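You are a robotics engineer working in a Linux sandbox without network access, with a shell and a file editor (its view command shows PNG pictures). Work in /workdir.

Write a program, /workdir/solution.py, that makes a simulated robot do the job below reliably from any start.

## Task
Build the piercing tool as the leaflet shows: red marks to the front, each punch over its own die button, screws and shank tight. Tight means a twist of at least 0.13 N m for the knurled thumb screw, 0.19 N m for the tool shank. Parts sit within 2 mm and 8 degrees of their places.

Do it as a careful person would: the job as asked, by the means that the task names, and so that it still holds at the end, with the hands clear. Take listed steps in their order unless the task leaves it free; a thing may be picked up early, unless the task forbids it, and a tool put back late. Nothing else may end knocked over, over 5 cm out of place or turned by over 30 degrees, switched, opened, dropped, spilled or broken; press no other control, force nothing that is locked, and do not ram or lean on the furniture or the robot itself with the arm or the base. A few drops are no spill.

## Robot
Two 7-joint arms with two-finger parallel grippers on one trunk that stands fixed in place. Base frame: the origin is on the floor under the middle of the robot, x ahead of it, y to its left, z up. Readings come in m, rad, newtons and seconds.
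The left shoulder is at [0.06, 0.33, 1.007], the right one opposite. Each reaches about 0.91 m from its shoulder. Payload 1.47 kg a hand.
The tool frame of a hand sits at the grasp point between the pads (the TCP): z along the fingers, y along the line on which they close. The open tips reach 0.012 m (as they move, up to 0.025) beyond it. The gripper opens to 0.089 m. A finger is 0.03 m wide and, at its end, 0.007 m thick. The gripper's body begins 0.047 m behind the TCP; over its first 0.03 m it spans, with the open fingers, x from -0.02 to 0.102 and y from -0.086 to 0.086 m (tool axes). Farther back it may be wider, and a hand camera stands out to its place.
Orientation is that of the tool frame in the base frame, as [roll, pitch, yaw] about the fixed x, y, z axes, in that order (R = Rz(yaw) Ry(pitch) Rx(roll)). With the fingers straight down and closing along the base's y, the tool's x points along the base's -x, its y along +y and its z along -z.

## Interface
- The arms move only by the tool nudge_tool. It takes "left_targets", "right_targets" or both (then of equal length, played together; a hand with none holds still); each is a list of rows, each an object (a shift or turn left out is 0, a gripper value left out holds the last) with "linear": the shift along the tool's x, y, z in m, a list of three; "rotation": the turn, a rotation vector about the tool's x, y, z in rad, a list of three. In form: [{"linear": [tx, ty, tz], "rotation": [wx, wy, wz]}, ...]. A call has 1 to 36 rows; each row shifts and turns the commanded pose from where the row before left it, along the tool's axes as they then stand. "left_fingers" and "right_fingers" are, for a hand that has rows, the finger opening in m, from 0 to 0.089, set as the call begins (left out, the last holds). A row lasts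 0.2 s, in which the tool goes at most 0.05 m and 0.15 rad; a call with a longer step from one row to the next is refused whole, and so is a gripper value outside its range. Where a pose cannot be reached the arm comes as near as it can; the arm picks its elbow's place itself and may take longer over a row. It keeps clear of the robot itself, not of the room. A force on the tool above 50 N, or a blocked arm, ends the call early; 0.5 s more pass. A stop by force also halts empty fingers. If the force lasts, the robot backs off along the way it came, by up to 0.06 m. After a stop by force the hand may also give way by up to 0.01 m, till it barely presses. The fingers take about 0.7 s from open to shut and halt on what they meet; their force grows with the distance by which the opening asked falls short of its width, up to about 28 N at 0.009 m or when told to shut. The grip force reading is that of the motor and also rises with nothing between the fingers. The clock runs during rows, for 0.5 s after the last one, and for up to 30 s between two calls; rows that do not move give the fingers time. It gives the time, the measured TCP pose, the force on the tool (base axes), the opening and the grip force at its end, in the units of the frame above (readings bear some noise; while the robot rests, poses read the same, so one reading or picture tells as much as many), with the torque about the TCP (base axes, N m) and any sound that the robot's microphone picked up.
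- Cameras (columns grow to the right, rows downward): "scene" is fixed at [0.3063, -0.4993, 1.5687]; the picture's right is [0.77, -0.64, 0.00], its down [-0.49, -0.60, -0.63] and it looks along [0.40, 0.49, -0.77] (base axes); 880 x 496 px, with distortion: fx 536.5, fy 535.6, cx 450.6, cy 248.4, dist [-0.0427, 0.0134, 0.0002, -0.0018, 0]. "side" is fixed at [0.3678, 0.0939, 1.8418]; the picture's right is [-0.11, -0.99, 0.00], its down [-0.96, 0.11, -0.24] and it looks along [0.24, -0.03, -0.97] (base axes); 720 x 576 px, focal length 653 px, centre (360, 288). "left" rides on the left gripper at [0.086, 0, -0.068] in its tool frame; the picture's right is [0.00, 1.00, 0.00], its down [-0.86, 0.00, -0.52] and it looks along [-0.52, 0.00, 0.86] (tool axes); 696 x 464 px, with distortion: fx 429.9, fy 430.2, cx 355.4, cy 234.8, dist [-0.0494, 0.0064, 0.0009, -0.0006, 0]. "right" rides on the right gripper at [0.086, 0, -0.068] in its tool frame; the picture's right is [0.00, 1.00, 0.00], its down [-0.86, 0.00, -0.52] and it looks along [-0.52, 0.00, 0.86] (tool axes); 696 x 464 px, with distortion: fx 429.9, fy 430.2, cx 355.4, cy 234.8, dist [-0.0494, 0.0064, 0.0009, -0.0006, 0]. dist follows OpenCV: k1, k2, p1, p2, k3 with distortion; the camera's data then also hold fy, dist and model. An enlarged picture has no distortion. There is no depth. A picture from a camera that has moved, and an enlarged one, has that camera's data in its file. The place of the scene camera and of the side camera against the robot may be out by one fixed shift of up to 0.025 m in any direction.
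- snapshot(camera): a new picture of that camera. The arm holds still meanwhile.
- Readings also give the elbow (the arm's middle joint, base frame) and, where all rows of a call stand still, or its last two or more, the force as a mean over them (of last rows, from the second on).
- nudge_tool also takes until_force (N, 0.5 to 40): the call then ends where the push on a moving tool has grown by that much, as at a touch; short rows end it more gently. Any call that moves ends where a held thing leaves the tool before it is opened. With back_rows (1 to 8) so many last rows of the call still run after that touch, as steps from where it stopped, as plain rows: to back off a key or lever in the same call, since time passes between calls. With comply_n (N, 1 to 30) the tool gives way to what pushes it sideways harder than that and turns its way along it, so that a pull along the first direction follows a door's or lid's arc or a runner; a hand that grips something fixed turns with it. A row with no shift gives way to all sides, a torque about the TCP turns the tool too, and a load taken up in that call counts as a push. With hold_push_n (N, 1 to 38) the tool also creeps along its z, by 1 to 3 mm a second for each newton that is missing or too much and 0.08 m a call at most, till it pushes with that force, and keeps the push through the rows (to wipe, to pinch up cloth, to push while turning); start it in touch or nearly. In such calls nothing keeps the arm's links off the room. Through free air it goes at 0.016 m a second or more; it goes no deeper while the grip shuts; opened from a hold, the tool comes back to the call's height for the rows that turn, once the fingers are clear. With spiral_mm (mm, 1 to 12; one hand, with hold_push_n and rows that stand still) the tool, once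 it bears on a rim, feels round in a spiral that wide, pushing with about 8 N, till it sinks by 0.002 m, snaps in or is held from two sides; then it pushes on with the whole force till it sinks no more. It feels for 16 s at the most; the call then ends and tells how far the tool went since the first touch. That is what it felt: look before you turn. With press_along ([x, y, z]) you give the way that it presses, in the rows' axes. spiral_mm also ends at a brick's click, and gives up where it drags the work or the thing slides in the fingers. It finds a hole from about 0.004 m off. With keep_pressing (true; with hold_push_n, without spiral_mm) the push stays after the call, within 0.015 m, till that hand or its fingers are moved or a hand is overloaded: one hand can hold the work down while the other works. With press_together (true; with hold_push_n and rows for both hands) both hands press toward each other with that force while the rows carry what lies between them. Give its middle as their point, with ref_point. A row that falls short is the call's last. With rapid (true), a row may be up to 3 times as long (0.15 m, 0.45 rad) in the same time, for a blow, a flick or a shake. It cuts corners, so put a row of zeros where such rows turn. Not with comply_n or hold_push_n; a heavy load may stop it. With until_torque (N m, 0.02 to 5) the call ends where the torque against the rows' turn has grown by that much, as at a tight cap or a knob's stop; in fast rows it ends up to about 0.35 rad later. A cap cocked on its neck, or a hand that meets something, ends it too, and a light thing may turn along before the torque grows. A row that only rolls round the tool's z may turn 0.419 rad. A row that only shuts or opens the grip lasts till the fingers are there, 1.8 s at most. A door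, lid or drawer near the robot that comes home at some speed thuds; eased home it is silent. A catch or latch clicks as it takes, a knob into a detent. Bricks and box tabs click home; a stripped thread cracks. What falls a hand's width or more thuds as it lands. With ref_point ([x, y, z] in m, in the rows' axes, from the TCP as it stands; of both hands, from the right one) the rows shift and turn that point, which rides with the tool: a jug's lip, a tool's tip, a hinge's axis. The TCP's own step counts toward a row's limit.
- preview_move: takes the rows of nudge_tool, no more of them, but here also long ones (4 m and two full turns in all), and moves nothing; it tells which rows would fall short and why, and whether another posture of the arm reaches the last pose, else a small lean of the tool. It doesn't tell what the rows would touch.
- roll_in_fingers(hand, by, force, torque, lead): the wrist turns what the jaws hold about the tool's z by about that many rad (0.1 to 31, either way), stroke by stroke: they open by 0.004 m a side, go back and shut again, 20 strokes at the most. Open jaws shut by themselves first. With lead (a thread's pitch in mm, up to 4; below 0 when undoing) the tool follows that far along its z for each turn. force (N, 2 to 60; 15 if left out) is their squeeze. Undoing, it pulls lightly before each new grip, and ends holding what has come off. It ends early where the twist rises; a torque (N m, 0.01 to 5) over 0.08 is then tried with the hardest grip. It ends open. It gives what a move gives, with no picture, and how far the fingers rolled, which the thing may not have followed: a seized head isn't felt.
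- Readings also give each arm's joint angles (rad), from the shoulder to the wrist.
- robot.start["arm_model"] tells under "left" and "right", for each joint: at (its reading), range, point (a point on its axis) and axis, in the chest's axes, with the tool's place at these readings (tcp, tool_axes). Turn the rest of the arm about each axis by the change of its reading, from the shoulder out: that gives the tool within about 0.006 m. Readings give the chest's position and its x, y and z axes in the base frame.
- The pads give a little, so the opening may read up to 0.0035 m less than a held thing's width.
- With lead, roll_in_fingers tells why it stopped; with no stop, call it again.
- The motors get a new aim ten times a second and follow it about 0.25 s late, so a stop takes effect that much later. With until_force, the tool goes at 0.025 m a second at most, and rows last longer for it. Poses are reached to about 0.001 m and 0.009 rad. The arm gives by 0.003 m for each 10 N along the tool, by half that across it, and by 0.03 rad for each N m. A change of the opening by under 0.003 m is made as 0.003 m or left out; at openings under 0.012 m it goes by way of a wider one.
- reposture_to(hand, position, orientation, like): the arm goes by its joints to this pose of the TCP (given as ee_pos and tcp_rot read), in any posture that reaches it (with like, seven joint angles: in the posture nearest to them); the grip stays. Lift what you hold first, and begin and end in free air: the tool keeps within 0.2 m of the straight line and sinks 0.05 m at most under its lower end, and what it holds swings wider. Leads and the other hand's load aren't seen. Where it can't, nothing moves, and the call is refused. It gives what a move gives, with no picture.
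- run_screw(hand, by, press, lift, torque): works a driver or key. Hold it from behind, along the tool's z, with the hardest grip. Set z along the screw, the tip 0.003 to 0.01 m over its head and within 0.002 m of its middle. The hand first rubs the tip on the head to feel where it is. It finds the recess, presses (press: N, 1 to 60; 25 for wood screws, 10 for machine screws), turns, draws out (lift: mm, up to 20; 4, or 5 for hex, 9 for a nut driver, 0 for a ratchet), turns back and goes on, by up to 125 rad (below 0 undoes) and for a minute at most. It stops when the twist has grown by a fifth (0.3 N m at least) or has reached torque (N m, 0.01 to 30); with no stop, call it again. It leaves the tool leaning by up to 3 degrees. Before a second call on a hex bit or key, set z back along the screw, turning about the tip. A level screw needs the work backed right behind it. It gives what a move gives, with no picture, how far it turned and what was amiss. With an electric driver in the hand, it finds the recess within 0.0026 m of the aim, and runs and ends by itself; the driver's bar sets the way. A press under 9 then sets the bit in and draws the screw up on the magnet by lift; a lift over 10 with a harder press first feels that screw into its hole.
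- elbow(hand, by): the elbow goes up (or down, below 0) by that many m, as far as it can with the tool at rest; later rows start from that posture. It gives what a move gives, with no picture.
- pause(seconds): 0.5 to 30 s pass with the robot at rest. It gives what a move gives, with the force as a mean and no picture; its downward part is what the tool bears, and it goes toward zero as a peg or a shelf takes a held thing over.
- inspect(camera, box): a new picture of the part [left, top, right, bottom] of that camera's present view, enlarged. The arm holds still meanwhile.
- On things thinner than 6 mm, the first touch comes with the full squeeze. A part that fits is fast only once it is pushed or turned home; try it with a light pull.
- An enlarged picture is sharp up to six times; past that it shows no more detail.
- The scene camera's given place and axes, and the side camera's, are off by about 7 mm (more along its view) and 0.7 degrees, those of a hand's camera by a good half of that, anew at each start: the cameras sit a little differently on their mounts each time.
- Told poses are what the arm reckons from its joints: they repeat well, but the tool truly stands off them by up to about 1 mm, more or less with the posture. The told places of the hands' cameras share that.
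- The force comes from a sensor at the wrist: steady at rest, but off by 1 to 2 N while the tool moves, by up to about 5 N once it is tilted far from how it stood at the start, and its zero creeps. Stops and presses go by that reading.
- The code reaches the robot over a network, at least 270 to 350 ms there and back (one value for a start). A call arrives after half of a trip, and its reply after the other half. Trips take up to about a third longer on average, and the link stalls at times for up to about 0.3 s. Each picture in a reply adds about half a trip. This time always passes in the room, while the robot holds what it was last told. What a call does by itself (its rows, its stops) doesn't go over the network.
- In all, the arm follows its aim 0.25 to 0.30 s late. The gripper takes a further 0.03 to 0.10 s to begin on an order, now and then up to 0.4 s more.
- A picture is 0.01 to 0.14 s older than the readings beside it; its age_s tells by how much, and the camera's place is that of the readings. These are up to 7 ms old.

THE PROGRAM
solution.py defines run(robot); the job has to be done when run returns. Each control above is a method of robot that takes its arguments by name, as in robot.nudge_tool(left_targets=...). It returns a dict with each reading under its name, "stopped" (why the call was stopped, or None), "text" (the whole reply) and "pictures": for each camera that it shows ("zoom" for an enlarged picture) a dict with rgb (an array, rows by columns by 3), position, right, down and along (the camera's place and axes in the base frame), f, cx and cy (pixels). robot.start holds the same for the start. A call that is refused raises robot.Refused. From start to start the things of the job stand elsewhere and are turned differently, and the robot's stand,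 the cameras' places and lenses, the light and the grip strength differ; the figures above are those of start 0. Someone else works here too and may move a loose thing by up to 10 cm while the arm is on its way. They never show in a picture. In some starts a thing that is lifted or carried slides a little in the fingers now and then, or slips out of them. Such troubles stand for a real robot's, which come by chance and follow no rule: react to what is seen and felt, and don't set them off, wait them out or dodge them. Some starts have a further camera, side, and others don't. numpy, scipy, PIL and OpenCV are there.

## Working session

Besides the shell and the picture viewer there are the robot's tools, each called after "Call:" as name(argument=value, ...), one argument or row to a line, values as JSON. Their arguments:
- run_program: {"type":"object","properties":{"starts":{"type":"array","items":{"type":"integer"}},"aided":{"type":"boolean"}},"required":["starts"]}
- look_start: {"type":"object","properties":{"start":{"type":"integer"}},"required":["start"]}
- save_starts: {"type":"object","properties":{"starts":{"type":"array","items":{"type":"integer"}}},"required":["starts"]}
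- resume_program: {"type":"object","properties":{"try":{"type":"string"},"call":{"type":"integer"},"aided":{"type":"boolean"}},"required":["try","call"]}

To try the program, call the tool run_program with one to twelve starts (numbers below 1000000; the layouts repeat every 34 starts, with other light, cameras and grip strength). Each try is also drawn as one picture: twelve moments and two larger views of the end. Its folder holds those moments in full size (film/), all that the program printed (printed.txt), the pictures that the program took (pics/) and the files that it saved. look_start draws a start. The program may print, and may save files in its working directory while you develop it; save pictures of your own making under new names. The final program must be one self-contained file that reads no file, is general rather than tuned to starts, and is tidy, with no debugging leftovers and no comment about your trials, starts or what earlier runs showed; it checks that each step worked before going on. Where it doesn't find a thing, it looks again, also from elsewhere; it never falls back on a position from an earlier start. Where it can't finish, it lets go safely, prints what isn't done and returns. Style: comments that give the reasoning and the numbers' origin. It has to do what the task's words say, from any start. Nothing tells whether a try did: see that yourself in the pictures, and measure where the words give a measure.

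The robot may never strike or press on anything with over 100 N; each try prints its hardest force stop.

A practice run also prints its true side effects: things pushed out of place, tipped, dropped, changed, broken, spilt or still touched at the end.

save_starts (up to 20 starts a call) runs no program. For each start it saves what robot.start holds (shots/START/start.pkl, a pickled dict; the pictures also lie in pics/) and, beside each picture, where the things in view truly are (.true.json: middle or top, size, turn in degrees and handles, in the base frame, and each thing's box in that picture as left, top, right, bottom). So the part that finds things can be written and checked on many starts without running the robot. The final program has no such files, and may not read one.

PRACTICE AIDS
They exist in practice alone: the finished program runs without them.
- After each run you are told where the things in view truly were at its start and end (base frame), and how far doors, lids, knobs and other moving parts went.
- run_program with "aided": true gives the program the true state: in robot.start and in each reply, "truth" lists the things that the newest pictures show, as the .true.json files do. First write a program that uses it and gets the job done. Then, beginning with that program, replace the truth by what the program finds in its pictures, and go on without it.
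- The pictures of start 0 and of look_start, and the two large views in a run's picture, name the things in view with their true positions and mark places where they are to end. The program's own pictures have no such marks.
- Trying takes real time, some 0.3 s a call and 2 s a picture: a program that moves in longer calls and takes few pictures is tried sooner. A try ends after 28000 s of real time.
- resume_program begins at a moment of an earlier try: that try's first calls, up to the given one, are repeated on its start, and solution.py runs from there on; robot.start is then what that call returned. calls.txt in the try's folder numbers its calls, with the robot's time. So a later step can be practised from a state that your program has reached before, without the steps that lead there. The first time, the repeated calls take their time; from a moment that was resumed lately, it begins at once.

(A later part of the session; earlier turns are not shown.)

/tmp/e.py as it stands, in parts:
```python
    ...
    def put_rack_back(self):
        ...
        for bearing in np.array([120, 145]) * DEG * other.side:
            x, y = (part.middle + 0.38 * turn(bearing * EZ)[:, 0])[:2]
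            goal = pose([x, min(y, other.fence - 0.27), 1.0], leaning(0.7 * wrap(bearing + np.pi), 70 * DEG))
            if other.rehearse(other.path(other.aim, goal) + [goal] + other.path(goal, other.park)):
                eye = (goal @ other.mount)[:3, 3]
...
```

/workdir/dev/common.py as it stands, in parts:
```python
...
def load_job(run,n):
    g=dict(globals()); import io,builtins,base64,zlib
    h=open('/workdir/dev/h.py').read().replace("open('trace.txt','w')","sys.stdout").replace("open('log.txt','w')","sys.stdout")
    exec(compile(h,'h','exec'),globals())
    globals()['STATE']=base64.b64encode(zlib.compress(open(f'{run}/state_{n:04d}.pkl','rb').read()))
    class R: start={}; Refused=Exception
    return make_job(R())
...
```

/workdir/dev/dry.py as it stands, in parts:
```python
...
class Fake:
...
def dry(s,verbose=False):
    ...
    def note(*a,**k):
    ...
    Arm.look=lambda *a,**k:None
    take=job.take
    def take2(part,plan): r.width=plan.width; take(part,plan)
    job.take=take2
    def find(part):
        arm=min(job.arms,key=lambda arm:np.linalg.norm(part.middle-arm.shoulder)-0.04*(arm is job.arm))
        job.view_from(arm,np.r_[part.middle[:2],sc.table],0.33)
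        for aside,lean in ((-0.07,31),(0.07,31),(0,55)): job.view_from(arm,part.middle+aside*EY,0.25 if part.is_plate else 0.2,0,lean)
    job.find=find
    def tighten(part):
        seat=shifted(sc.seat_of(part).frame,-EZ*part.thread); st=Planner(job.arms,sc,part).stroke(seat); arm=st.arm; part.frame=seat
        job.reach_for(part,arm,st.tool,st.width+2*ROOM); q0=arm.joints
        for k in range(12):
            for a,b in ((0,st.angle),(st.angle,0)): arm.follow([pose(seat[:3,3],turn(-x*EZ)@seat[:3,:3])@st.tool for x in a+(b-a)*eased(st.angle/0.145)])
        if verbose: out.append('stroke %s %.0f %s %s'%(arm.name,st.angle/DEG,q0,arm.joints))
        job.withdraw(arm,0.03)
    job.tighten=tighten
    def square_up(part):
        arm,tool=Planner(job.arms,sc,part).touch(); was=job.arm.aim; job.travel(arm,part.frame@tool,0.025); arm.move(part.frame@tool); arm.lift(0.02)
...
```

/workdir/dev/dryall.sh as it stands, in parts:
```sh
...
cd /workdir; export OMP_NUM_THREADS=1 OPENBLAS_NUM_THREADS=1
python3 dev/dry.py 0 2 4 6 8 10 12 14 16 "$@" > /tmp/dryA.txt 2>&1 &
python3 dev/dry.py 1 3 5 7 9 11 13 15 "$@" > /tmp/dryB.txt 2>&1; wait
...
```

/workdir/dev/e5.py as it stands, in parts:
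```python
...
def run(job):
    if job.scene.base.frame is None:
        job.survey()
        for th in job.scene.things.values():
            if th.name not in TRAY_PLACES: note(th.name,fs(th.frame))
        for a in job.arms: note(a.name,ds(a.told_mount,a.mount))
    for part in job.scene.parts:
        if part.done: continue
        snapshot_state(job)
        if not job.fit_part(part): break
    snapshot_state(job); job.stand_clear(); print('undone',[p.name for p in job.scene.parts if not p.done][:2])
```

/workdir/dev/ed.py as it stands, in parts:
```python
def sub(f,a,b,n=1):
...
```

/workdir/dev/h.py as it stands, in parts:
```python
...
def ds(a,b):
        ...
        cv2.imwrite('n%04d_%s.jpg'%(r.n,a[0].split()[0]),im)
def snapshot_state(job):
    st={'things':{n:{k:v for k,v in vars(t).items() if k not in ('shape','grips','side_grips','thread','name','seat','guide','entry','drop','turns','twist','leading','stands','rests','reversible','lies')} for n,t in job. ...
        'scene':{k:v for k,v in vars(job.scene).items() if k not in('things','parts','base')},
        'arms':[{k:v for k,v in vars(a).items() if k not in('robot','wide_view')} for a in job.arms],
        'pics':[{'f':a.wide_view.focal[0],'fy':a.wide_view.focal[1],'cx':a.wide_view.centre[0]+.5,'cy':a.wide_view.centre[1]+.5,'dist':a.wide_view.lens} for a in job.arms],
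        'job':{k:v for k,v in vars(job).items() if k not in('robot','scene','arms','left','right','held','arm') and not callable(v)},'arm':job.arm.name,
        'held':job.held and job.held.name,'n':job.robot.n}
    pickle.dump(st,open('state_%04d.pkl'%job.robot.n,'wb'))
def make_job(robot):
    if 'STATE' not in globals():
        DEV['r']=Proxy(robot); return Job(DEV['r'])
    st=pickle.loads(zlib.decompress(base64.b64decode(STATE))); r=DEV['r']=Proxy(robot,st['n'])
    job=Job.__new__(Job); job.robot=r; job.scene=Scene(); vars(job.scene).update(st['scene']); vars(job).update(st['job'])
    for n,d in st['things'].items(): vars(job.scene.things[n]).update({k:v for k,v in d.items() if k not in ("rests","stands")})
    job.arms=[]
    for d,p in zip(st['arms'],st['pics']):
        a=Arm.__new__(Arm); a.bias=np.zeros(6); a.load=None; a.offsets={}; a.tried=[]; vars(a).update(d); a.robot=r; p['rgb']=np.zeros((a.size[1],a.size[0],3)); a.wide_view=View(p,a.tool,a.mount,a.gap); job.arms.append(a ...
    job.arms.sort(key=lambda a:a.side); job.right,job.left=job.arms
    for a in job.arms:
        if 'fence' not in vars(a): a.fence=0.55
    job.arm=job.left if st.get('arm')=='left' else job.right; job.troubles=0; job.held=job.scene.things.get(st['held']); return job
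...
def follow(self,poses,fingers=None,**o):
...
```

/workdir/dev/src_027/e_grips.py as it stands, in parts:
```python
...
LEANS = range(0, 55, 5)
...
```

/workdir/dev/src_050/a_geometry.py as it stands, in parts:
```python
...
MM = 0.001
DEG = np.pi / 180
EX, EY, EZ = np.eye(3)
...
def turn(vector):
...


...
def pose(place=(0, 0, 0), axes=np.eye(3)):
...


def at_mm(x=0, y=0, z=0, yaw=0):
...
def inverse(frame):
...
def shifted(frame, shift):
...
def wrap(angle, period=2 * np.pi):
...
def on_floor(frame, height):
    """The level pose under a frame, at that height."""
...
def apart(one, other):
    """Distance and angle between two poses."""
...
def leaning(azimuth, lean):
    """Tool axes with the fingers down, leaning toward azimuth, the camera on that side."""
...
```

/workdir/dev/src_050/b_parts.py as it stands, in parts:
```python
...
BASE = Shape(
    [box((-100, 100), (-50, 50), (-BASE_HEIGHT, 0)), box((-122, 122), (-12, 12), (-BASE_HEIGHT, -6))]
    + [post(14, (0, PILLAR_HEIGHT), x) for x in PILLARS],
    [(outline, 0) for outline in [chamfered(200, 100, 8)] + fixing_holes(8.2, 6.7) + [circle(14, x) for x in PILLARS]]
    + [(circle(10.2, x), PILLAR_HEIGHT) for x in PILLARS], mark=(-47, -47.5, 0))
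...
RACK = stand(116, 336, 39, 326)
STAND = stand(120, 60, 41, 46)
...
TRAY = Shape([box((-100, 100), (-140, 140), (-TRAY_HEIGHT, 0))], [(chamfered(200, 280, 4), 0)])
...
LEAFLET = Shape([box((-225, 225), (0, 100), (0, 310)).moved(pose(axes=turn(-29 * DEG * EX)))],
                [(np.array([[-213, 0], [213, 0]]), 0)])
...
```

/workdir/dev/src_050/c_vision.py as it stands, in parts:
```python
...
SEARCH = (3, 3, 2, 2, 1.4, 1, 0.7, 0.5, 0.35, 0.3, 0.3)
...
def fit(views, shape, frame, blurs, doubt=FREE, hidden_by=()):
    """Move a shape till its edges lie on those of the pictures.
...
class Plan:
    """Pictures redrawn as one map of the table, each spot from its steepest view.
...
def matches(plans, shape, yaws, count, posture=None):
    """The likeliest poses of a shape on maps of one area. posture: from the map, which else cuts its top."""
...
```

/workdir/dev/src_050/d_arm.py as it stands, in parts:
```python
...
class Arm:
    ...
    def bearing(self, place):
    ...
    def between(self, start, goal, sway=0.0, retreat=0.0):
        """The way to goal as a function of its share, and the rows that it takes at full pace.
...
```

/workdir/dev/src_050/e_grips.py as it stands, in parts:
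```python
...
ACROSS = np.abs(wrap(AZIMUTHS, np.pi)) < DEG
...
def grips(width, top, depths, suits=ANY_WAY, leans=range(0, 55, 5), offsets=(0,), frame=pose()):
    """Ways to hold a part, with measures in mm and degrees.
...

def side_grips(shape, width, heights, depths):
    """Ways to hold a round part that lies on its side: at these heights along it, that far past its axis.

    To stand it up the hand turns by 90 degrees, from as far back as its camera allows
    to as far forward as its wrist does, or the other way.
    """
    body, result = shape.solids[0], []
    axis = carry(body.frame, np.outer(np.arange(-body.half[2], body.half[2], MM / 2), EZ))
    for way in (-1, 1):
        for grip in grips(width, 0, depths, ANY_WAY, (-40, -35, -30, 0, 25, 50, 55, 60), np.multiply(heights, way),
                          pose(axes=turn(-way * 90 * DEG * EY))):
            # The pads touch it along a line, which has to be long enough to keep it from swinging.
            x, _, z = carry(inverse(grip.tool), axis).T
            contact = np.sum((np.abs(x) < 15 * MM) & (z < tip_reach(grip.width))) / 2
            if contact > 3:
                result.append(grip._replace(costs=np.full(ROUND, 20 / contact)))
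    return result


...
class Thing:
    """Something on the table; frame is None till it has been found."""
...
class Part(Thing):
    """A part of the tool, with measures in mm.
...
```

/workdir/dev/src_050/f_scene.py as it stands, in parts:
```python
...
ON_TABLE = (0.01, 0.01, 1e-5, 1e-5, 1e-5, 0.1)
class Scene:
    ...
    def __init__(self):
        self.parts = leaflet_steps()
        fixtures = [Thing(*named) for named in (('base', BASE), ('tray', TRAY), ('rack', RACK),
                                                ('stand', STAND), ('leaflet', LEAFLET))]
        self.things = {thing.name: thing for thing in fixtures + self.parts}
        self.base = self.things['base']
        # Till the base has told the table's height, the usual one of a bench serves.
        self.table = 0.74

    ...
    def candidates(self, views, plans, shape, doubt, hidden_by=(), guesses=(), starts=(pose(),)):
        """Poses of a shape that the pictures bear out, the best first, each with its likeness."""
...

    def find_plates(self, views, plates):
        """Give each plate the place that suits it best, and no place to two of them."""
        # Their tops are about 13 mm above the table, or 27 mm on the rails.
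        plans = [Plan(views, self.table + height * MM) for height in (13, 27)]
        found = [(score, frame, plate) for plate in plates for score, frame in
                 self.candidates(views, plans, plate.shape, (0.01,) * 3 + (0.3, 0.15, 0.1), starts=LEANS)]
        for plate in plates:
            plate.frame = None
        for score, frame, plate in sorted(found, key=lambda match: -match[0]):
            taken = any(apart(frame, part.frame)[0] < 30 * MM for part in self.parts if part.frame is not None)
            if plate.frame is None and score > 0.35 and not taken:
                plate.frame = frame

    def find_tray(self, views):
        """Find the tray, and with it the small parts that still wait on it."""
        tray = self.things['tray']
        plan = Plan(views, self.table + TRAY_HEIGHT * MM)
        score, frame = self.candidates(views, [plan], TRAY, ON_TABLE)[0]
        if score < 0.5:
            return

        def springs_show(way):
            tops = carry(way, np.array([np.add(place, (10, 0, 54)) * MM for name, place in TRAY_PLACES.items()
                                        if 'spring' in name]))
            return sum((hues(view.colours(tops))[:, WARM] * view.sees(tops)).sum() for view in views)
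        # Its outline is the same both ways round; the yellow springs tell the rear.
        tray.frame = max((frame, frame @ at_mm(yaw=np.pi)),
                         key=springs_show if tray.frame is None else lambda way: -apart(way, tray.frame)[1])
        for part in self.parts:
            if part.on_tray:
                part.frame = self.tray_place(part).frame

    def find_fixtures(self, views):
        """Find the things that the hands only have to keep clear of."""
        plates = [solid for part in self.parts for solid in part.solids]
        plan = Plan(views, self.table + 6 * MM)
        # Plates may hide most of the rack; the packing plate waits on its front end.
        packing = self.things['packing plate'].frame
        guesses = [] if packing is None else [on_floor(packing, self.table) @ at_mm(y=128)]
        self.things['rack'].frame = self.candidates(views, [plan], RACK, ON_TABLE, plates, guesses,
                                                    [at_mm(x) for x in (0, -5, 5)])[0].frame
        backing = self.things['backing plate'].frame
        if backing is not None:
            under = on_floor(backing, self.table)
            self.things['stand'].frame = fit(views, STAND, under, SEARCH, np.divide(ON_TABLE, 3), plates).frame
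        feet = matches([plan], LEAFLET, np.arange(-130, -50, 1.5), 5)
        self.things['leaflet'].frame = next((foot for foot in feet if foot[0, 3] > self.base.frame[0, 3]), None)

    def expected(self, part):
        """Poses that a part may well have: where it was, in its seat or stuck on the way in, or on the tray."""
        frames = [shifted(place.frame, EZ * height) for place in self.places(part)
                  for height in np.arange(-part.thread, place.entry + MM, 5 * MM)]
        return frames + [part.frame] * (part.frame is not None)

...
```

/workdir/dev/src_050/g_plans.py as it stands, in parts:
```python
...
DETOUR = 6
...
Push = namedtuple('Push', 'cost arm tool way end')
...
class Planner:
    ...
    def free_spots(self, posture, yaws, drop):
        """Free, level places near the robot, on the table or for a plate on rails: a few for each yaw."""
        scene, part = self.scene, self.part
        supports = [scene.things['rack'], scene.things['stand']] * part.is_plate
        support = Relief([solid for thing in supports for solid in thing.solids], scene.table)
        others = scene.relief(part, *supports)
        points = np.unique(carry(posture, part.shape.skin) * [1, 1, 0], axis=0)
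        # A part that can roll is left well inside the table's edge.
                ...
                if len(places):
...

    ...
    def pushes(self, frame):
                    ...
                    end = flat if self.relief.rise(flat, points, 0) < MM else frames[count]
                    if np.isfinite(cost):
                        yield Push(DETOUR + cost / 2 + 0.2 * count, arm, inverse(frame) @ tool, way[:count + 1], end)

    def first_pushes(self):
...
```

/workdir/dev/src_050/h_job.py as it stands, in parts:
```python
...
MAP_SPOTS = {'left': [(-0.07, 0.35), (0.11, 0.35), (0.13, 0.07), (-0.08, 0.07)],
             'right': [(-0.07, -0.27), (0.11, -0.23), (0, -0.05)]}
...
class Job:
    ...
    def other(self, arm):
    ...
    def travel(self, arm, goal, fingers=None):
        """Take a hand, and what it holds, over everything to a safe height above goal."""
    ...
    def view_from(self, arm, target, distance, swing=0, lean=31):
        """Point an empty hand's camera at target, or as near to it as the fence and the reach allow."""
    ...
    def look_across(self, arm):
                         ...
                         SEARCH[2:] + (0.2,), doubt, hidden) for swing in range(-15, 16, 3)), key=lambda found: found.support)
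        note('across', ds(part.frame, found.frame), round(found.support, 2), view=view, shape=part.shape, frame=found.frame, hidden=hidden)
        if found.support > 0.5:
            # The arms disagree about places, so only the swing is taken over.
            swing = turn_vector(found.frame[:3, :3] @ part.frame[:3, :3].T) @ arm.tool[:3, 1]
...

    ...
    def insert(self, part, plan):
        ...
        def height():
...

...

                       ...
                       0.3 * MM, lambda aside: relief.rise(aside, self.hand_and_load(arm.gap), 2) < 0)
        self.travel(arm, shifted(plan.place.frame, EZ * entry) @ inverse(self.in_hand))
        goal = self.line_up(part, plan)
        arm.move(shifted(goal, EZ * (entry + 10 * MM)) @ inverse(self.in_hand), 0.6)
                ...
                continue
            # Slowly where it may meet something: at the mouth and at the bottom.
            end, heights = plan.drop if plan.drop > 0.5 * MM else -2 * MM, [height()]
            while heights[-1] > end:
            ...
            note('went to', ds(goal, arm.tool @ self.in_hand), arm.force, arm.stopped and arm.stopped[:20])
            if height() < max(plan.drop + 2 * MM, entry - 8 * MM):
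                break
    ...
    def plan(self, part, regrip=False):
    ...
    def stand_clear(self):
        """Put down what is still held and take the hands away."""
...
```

```bash
cd /workdir && cat >> /tmp/e.py <<'E'
sub(H,"""            x, y = (part.middle + 0.38 * turn(bearing * EZ)[:, 0])[:2]
            goal = pose([x, min(y, other.fence - 0.27), 1.0], leaning(0.7 * wrap(bearing + np.pi), 70 * DEG))
""","""            spot = np.minimum(part.middle + 0.38 * turn(bearing * EZ)[:, 0], other.fence - [-1, 0.27, -1])
            way = part.middle - spot
            goal = pose([*spot[:2], 1.0], leaning(0.7 * np.arctan2(way[1], way[0]), 70 * DEG))
""".replace("other.fence - [-1, 0.27, -1]","[np.inf, other.fence - 0.27, np.inf]"))
sub(H,"""        if found.support > 0.5:
            # The arms disagree""","""        if found.surplus > 12:
            # The arms disagree""")
sub(H,"note('across', ds(part.frame, found.frame), round(found.support, 2),","note('across', ds(part.frame, found.frame), round(found.support, 2), round(found.surplus),")
sub(H,"""        self.travel(arm, shifted(plan.place.frame, EZ * entry) @ inverse(self.in_hand))
""","""
        def lower():
            \"\"\"Slowly where it may meet something: at the mouth and at the bottom. Returns how far it swerved.\"\"\"
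            end, heights, above = plan.drop if plan.drop > 0.5 * MM else -2 * MM, [height()], arm.tool
            while heights[-1] > end:
                slow = heights[-1] > entry - 3 * MM or heights[-1] < end + 6 * MM
                heights.append(max(end, heights[-1] - (1.3 if slow else 4) * MM))
            arm.follow([shifted(arm.aim, EZ * (h - heights[0])) for h in heights[1:] + [end]], until_force=12)
            note('went to', ds(goal, arm.tool @ self.in_hand), arm.force, arm.stopped and arm.stopped[:20])
            return np.hypot(*(arm.tool - above)[:2, 3])
        self.travel(arm, shifted(plan.place.frame, EZ * entry) @ inverse(self.in_hand))
""")
between(H,"            # Slowly where it may meet something: at the mouth and at the bottom.\n            end","            if height() < max(plan.drop","""            # A chamfer that has caught pushes the hand toward the hole, so it goes on from where that stops it.
            for _ in range(3):
                if lower() < 0.7 * MM or not arm.stopped or height() < plan.drop + 2 * MM:
                    break
""")
# scene
sub(S,"""        fixtures = [Thing(*named) for named in (('base', BASE), ('tray', TRAY), ('rack', RACK),
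                                                ('stand', STAND), ('leaflet', LEAFLET))]
        self.things = {thing.name: thing for thing in fixtures + self.parts}
""","""        fixtures = [Thing(*named) for named in (('base', BASE), ('tray', TRAY), ('stand', STAND), ('leaflet', LEAFLET))]
        # The rack lies loose on the table; its seat is where it is first found.
        self.rack = Part('rack', RACK, rail_grips(), (), None, 0, 0)
        self.things = {thing.name: thing for thing in fixtures + [self.rack] + self.parts}
""")
between(S,"    def find_plates(","    def find_tray(",'''    def find_plates(self, views):
        """Give each loose plate the place that suits it best, and no place to two things."""
        plates = [part for part in self.parts if part.is_plate and not part.seated]
        # Their tops are about 13 mm above the table, or 27 mm on the rails.
        plans = [Plan(views, self.table + height * MM) for height in (13, 27)]
        found = [(score, frame, plate) for plate in plates for score, frame in
                 self.candidates(views, plans, plate.shape, (0.01,) * 3 + (0.3, 0.15, 0.1), starts=LEANS)]
        for score, frame, plate in sorted(found, key=lambda match: -match[0]):
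            others = [part.frame for part in self.parts if part.frame is not None and part not in plates]
            if plate in plates and score > 0.35 and all(apart(frame, other)[0] > 30 * MM for other in others):
                plate.frame = frame
                plates.remove(plate)

    def find_rack(self, views):
        """Plates may hide most of the rack; at first, the packing plate waits on its front end."""
        guess, packing = self.rack.frame, self.things['packing plate'].frame
        if guess is None and packing is not None:
            guess = on_floor(packing, self.table) @ at_mm(y=128)
        plates = [solid for part in self.parts for solid in part.solids]
        self.rack.frame = self.candidates(views, [Plan(views, self.table + 6 * MM)], RACK, ON_TABLE, plates,
                                          [guess] * (guess is not None), [at_mm(x) for x in (0, -5, 5)])[0].frame

''')
between(S,"        plates = [solid for part in self.parts for solid in part.solids]\n        plan = Plan(views, self.table + 6","    def expected(","""        backing = self.things['backing plate']
        if backing.frame is not None:
            under = on_floor(backing.frame, self.table)
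            self.things['stand'].frame = fit(views, STAND, under, SEARCH, np.divide(ON_TABLE, 3), backing.solids).frame
        feet = matches([Plan(views, self.table + 6 * MM)], LEAFLET, np.arange(-130, -50, 1.5), 5)
        self.things['leaflet'].frame = next((foot for foot in feet if foot[0, 3] > self.base.frame[0, 3]), None)

""")
sub('src/e_grips.py',"def side_grips(",'''def rail_grips():
    """Ways to hold the rack by one of its rails, with the fingertips clear of its board."""
    return [grip for yaw in (90, -90) for grip in grips(8, 18, [8], ACROSS, range(0, 45, 10), (0, -35, 35, -70, 70),
                                                        at_mm(39, yaw=yaw * DEG))]


def side_grips(''')
sub('src/g_plans.py',"supports = [scene.things['rack'], scene.things['stand']]","supports = [scene.rack, scene.things['stand']]")
sub('src/g_plans.py',"""                    if np.isfinite(cost):
                        yield Push(DETOUR + cost / 2 + 0.2 * count, arm, inverse(frame) @ tool, way[:count + 1], end)
""","""                    # Riding up on the rack may drag that along.
                    cost = DETOUR + cost / 2 + 0.2 * count + (frames[count] - frame)[2, 3] / (2 * MM)
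                    if np.isfinite(cost):
                        yield Push(cost, arm, inverse(frame) @ tool, way[:count + 1], end)
""")
sub('dev/dry.py',"    job.find=find\n","    job.find=find\n    job.map_plates=lambda:[job.view_from(job.left,np.r_[t,sc.table],0.38,-job.left.bearing(np.r_[t,0])/DEG,38 if t[0]>0.75 else 31) for t in sc.base.frame[:2,3]+MAP_SPOTS['left']]\n")
sub('dev/e5.py',"    snapshot_state(job); job.stand_clear()","    snapshot_state(job)\n    if job.pushed and job.scene.parts[-1].done: job.put_rack_back()\n    job.stand_clear()")
sub('dev/h.py',"if k not in('things','parts','base')}","if k not in('things','parts','base','rack')}")
sub('dev/h.py',"'job':{k:v","'rack_seat':job.scene.rack.seat,'job':{k:v")
sub('dev/h.py',"    job.arms=[]\n","    job.arms=[]; job.pushed=st['job'].get('pushed',False); job.scene.rack.seat=st.get('rack_seat',job.scene.rack.frame)\n")
E
python3 /tmp/e.py && dev/dryall.sh > /dev/null; grep -hE "^[0-9]+ (done|FAIL)|PUSH|Error|Trace" /tmp/dryA.txt /tmp/dryB.txt | awk '/^[0-9]/{printf "%s:%s\n",$1,$2; next}{print}' | cut -c1-130 | awk '/^[0-9]+:done/{printf "%s ",$0; next}{print "\n" $0}'
```

```text
0:done 
    die plate PUSH 17.1 l az55 l20 at [-76 -15   9] w0 d0.0 spare 50 63 tw 25 19 to [831 100 739] y37
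2:done 
    stripper plate PUSH 14.9 l az104 l35 at [-21  51  16] w0 d0.0 spare 92 134 tw -34 -36 to [743 365 757] y31
4:done 6:done 8:done 
    stripper plate PUSH 34.6 l az-90 l53 at [ 77 -25  15] w0 d0.0 spare 21 34 tw 27 6 to [862 309 739] y146

    stripper plate PUSH 17.5 l az-56 l45 at [82 -4 14] w0 d0.0 spare 30 38 tw 6 0 to [848 278 739] y132
10:done 
    punch holder PUSH 16.3 l az-85 l63 at [-35  27  15] w0 d0.0 spare 77 32 tw 7 7 to [897 429 739] y-173
12:done 
    stripper plate PUSH 14.4 l az102 l32 at [ 3 63  1] w0 d0.0 spare 73 117 tw -8 -9 to [745 280 751] y-20
14:done 16:done 1:done 
    die plate PUSH 15.0 l az-15 l20 at [ 84 -12   2] w0 d0.0 spare 52 94 tw 20 21 to [682 203 739] y78
3:done 5:done 
    punch holder PUSH 21.0 l az98 l70 at [ 35 -26  18] w0 d0.0 spare 75 31 tw 6 6 to [924 412 739] y5
7:done 9:done 
    stripper plate PUSH 17.5 l az95 l35 at [ 6 51 15] w0 d0.0 spare 53 157 tw -7 -7 to [718 285 757] y-5
11:done 
    stripper plate PUSH 20.6 l az75 l43 at [75 -7 18] w0 d0.0 spare 62 149 tw -38 -33 to [764 479 739] y-7
13:done 15:done 
    die plate PUSH 16.0 l az-66 l35 at [ 82 -31   5] w0 d0.0 spare 57 49 tw -7 -16 to [779 169 739] y113
```

```bash
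cd /workdir; wc -l src/*.py; cat dev/build.sh; cat dev/brief.sh; cat dev/e5.py; cat dev/h.py
```

```text
   224 src/a_geometry.py
   219 src/b_parts.py
   313 src/c_vision.py
   291 src/d_arm.py
   148 src/e_grips.py
   233 src/f_scene.py
   351 src/g_plans.py
   617 src/h_job.py
  2396 total
#!/bin/bash
# usage: build.sh [extra files]; concatenates the sources into solution.py
cd /workdir; cat src/[a-z]_*.py "$@" > solution.py; python3 -m py_compile solution.py && rm -rf __pycache__; date
#!/bin/bash
# usage: brief.sh [RUN] [from] [to]
cd /workdir; R=${1:-$(ls -d runs/* | tail -1)}
awk -v a=${2:-0} -v b=${3:-99999} '$1>=a&&$1<=b' $R/log.txt | grep -v "^[0-9]* \(suspect\|sure\|wide\|guide\|seen\|down\|shut\|held\|miss\|placed\|pressed\|stroke [0-9]\)" | cut -c1-170
@guarded
def run(job):
    if job.scene.base.frame is None:
        job.survey()
        for th in job.scene.things.values():
            if th.name not in TRAY_PLACES: note(th.name,fs(th.frame))
        for a in job.arms: note(a.name,ds(a.told_mount,a.mount))
    for part in job.scene.parts:
        if part.done: continue
        snapshot_state(job)
        if not job.fit_part(part): break
    snapshot_state(job)
    if job.pushed and job.scene.parts[-1].done: job.put_rack_back()
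    job.stand_clear(); print('undone',[p.name for p in job.scene.parts if not p.done][:2])


# ---- development harness
import pickle,time,base64,zlib,traceback
np.set_printoptions(precision=2,suppress=True,linewidth=200)
def fs(f): return 'None' if f is None else '%s yaw %.2f tilt %.2f'%(np.round(f[:3,3]*1e3,1),yaw_of(f)/DEG,tilt_of(f)/DEG)
def ds(a,b):
    d=difference(a,b); return '%s %s'%(np.round(d[:3]*1e3,2),np.round(d[3:]/DEG,2))
def desc(c,part):
    if c is None: return 'none'
    g=c.tool; take=part.frame@g; push=isinstance(c,Push); goal=c.end if push else c.place.frame; put=shifted(take,c.way[-1]) if push else goal@g; w=0 if push else c.width
    return ('FETCH ' if isinstance(c,Fetch) else '')+'%s %.1f %s az%.0f l%.0f at %s w%.0f d%.1f spare %.0f %.0f tw %.0f %.0f to %s y%.0f'%('PUSH' if push else '',c.cost,c.arm.name[0],np.arctan2(g[0,1],-g[1,1])/DEG,np.arcsin(np.clip(g[2,0],-1,1))/DEG,np.round((g@[0,0,tip_reach(w),1])[:3]*1e3).astype(int),w*1e3,0 if push else c.drop*1e3,c.arm.spare_reach(take)*1e3,c.arm.spare_reach(put)*1e3,c.arm.twist(take)/DEG,c.arm.twist(put)/DEG,np.round(goal[:3,3]*1e3).astype(int),wrap(yaw_of(goal)/DEG+90,360))
class Proxy:
    def __init__(s,robot,n=0): s.r=robot; s.n=n; s.start=robot.start; s.Refused=robot.Refused; s.last=robot.start; s.truth={}
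    def __getattr__(s,k):
        f=getattr(s.r,k)
        def call(**kw):
            s.n+=1; r=f(**kw); s.last=r
            h=kw.get('hand') or ('left' if 'left_targets' in kw else 'right' if 'right_targets' in kw else None)
            if h:
                t=' | '.join(l for l in r['text'].split('\n') if not l.startswith(('left_','right_','time','chest','truth')) and 'joints allow' not in l)[:260]
                print(s.n,r['time'],k[:5],h[0],len(kw.get(h+'_targets',[])),{a:b for a,b in kw.items() if not a.endswith('targets') and a not in('position','orientation','like','hand')},np.round(np.array(r[h+'_ee_pos'])*1e3,1),np.array(r[h+'_joint angles']),'F',np.array(r[h+'_wrist_force']),'T',np.array(r[h+'_ft_torque']),'gap',r[h+'_finger_gap'],t,file=TRACE,flush=True)
            for t in r.get('truth') or []: s.truth[t['name']]=t
            return r
        return call
DEV={}; TRACE=open('trace.txt','w')
LOG=open('log.txt','w')
def note(*a,view=None,shape=None,frame=None,hidden=()):
    r=DEV['r']; print(r.n,*a,file=LOG,flush=True)
    if view is not None:
        im=view.rgb[...,::-1].astype(np.uint8).copy()
        if shape is not None:
            pts,ac,f,w,_=measure_edges(view,shape,frame,0.3*MM,list(hidden)+view.fingers)
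            for p,ww in zip(view.project(pts),w):
                cv2.circle(im,(int(p[0]*16),int(p[1]*16)),16,(0,int(255*min(1,ww*2)),int(255*max(0,1-ww*2))),-1,cv2.LINE_AA,4)
        cv2.putText(im,'%d %s'%(r.n,a[0]),(4,18),0,0.6,(0,255,255),2)
        cv2.imwrite('n%04d_%s.jpg'%(r.n,a[0].split()[0]),im)
def snapshot_state(job):
    st={'things':{n:{k:v for k,v in vars(t).items() if k not in ('shape','grips','side_grips','thread','name','seat','guide','entry','drop','turns','twist','leading','stands','rests','reversible','lies')} for n,t in job.scene.things.items()},
        'scene':{k:v for k,v in vars(job.scene).items() if k not in('things','parts','base','rack')},
        'arms':[{k:v for k,v in vars(a).items() if k not in('robot','wide_view')} for a in job.arms],
        'pics':[{'f':a.wide_view.focal[0],'fy':a.wide_view.focal[1],'cx':a.wide_view.centre[0]+.5,'cy':a.wide_view.centre[1]+.5,'dist':a.wide_view.lens} for a in job.arms],
        'rack_seat':job.scene.rack.seat,'job':{k:v for k,v in vars(job).items() if k not in('robot','scene','arms','left','right','held','arm') and not callable(v)},'arm':job.arm.name,
        'held':job.held and job.held.name,'n':job.robot.n}
    pickle.dump(st,open('state_%04d.pkl'%job.robot.n,'wb'))
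def make_job(robot):
    if 'STATE' not in globals():
        DEV['r']=Proxy(robot); return Job(DEV['r'])
    st=pickle.loads(zlib.decompress(base64.b64decode(STATE))); r=DEV['r']=Proxy(robot,st['n'])
    job=Job.__new__(Job); job.robot=r; job.scene=Scene(); vars(job.scene).update(st['scene']); vars(job).update(st['job'])
    for n,d in st['things'].items(): vars(job.scene.things[n]).update({k:v for k,v in d.items() if k not in ("rests","stands")})
    job.arms=[]; job.pushed=st['job'].get('pushed',False); job.scene.rack.seat=st.get('rack_seat',job.scene.rack.frame)
    for d,p in zip(st['arms'],st['pics']):
        a=Arm.__new__(Arm); a.bias=np.zeros(6); a.load=None; a.offsets={}; a.tried=[]; vars(a).update(d); a.robot=r; p['rgb']=np.zeros((a.size[1],a.size[0],3)); a.wide_view=View(p,a.tool,a.mount,a.gap); job.arms.append(a)
    job.arms.sort(key=lambda a:a.side); job.right,job.left=job.arms
    for a in job.arms:
        if 'fence' not in vars(a): a.fence=0.55
    job.arm=job.left if st.get('arm')=='left' else job.right; job.troubles=0; job.held=job.scene.things.get(st['held']); return job
_look=globals().get("_look",Arm.look)
VIEWS=[]
def look(self,*a,**k):
    v=_look(self,*a,**k)
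    VIEWS.append(dict(n=self.robot.n,arm=self.name,tool=v.tool,mount=self.mount.copy(),told=self.told_mount,gap=v.gap,in_hand=DEV['job'].in_hand if 'job' in DEV else None,held=DEV['job'].held and DEV['job'].held.name,focal=v.focal,centre=v.centre,lens=v.lens,
        things={n:None if t.frame is None else t.frame.copy() for n,t in DEV['job'].scene.things.items()} if 'job' in DEV else None))
    return v
Arm.look=look
def guarded(body):
    def run(robot):
        job=DEV['job']=make_job(robot)
        try: body(job)
        except Exception: note(traceback.format_exc()); print(traceback.format_exc()[-600:])
        pickle.dump(VIEWS,open('views.pkl','wb')); note('END')
    return run
CHAOS={'arm':False,'rng':np.random.default_rng(1)}
_follow=globals().get("_follow",Arm.follow)
def follow(self,poses,fingers=None,**o):
    if CHAOS['arm'] and self.load and len(poses)>4 and not o and CHAOS['rng'].random()<(0.8 if len(poses)>11 else 1):
        CHAOS['arm']=False; k=int(CHAOS['rng'].integers(1,len(poses)-2)); load=self.load
        _follow(self,poses[:k]); self.load=None
        _follow(self,poses[k:k+2],fingers=max(load+8*MM,0.013)); note('DROP at',k,len(poses),fs(self.tool))
        self.load=load; return _follow(self,[self.aim],fingers=0)
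    return _follow(self,poses,fingers,**o)
Arm.follow=follow
def truth_note(job,name):
    t=job.robot.truth.get(name.replace('left ','').replace('right ','')) or job.robot.truth.get(name)
    note('truth',name,t and (t['centre'],t['yaw'],t['tilt']))
_find=globals().get("_find",Job.find)
def find(self,part):
    try: _find(self,part)
    finally:
        key=part.name.replace('left ','').replace('right ','')
        note('  truth',[(np.round(np.array(t['centre'])*1e3,1).tolist(),t['yaw'],t['tilt']) for n,t in self.robot.truth.items() if key in n],'mid',None if part.frame is None else np.round(part.middle*1e3,1),None if part.frame is None else part.frame[:3,2])
Job.find=find
```

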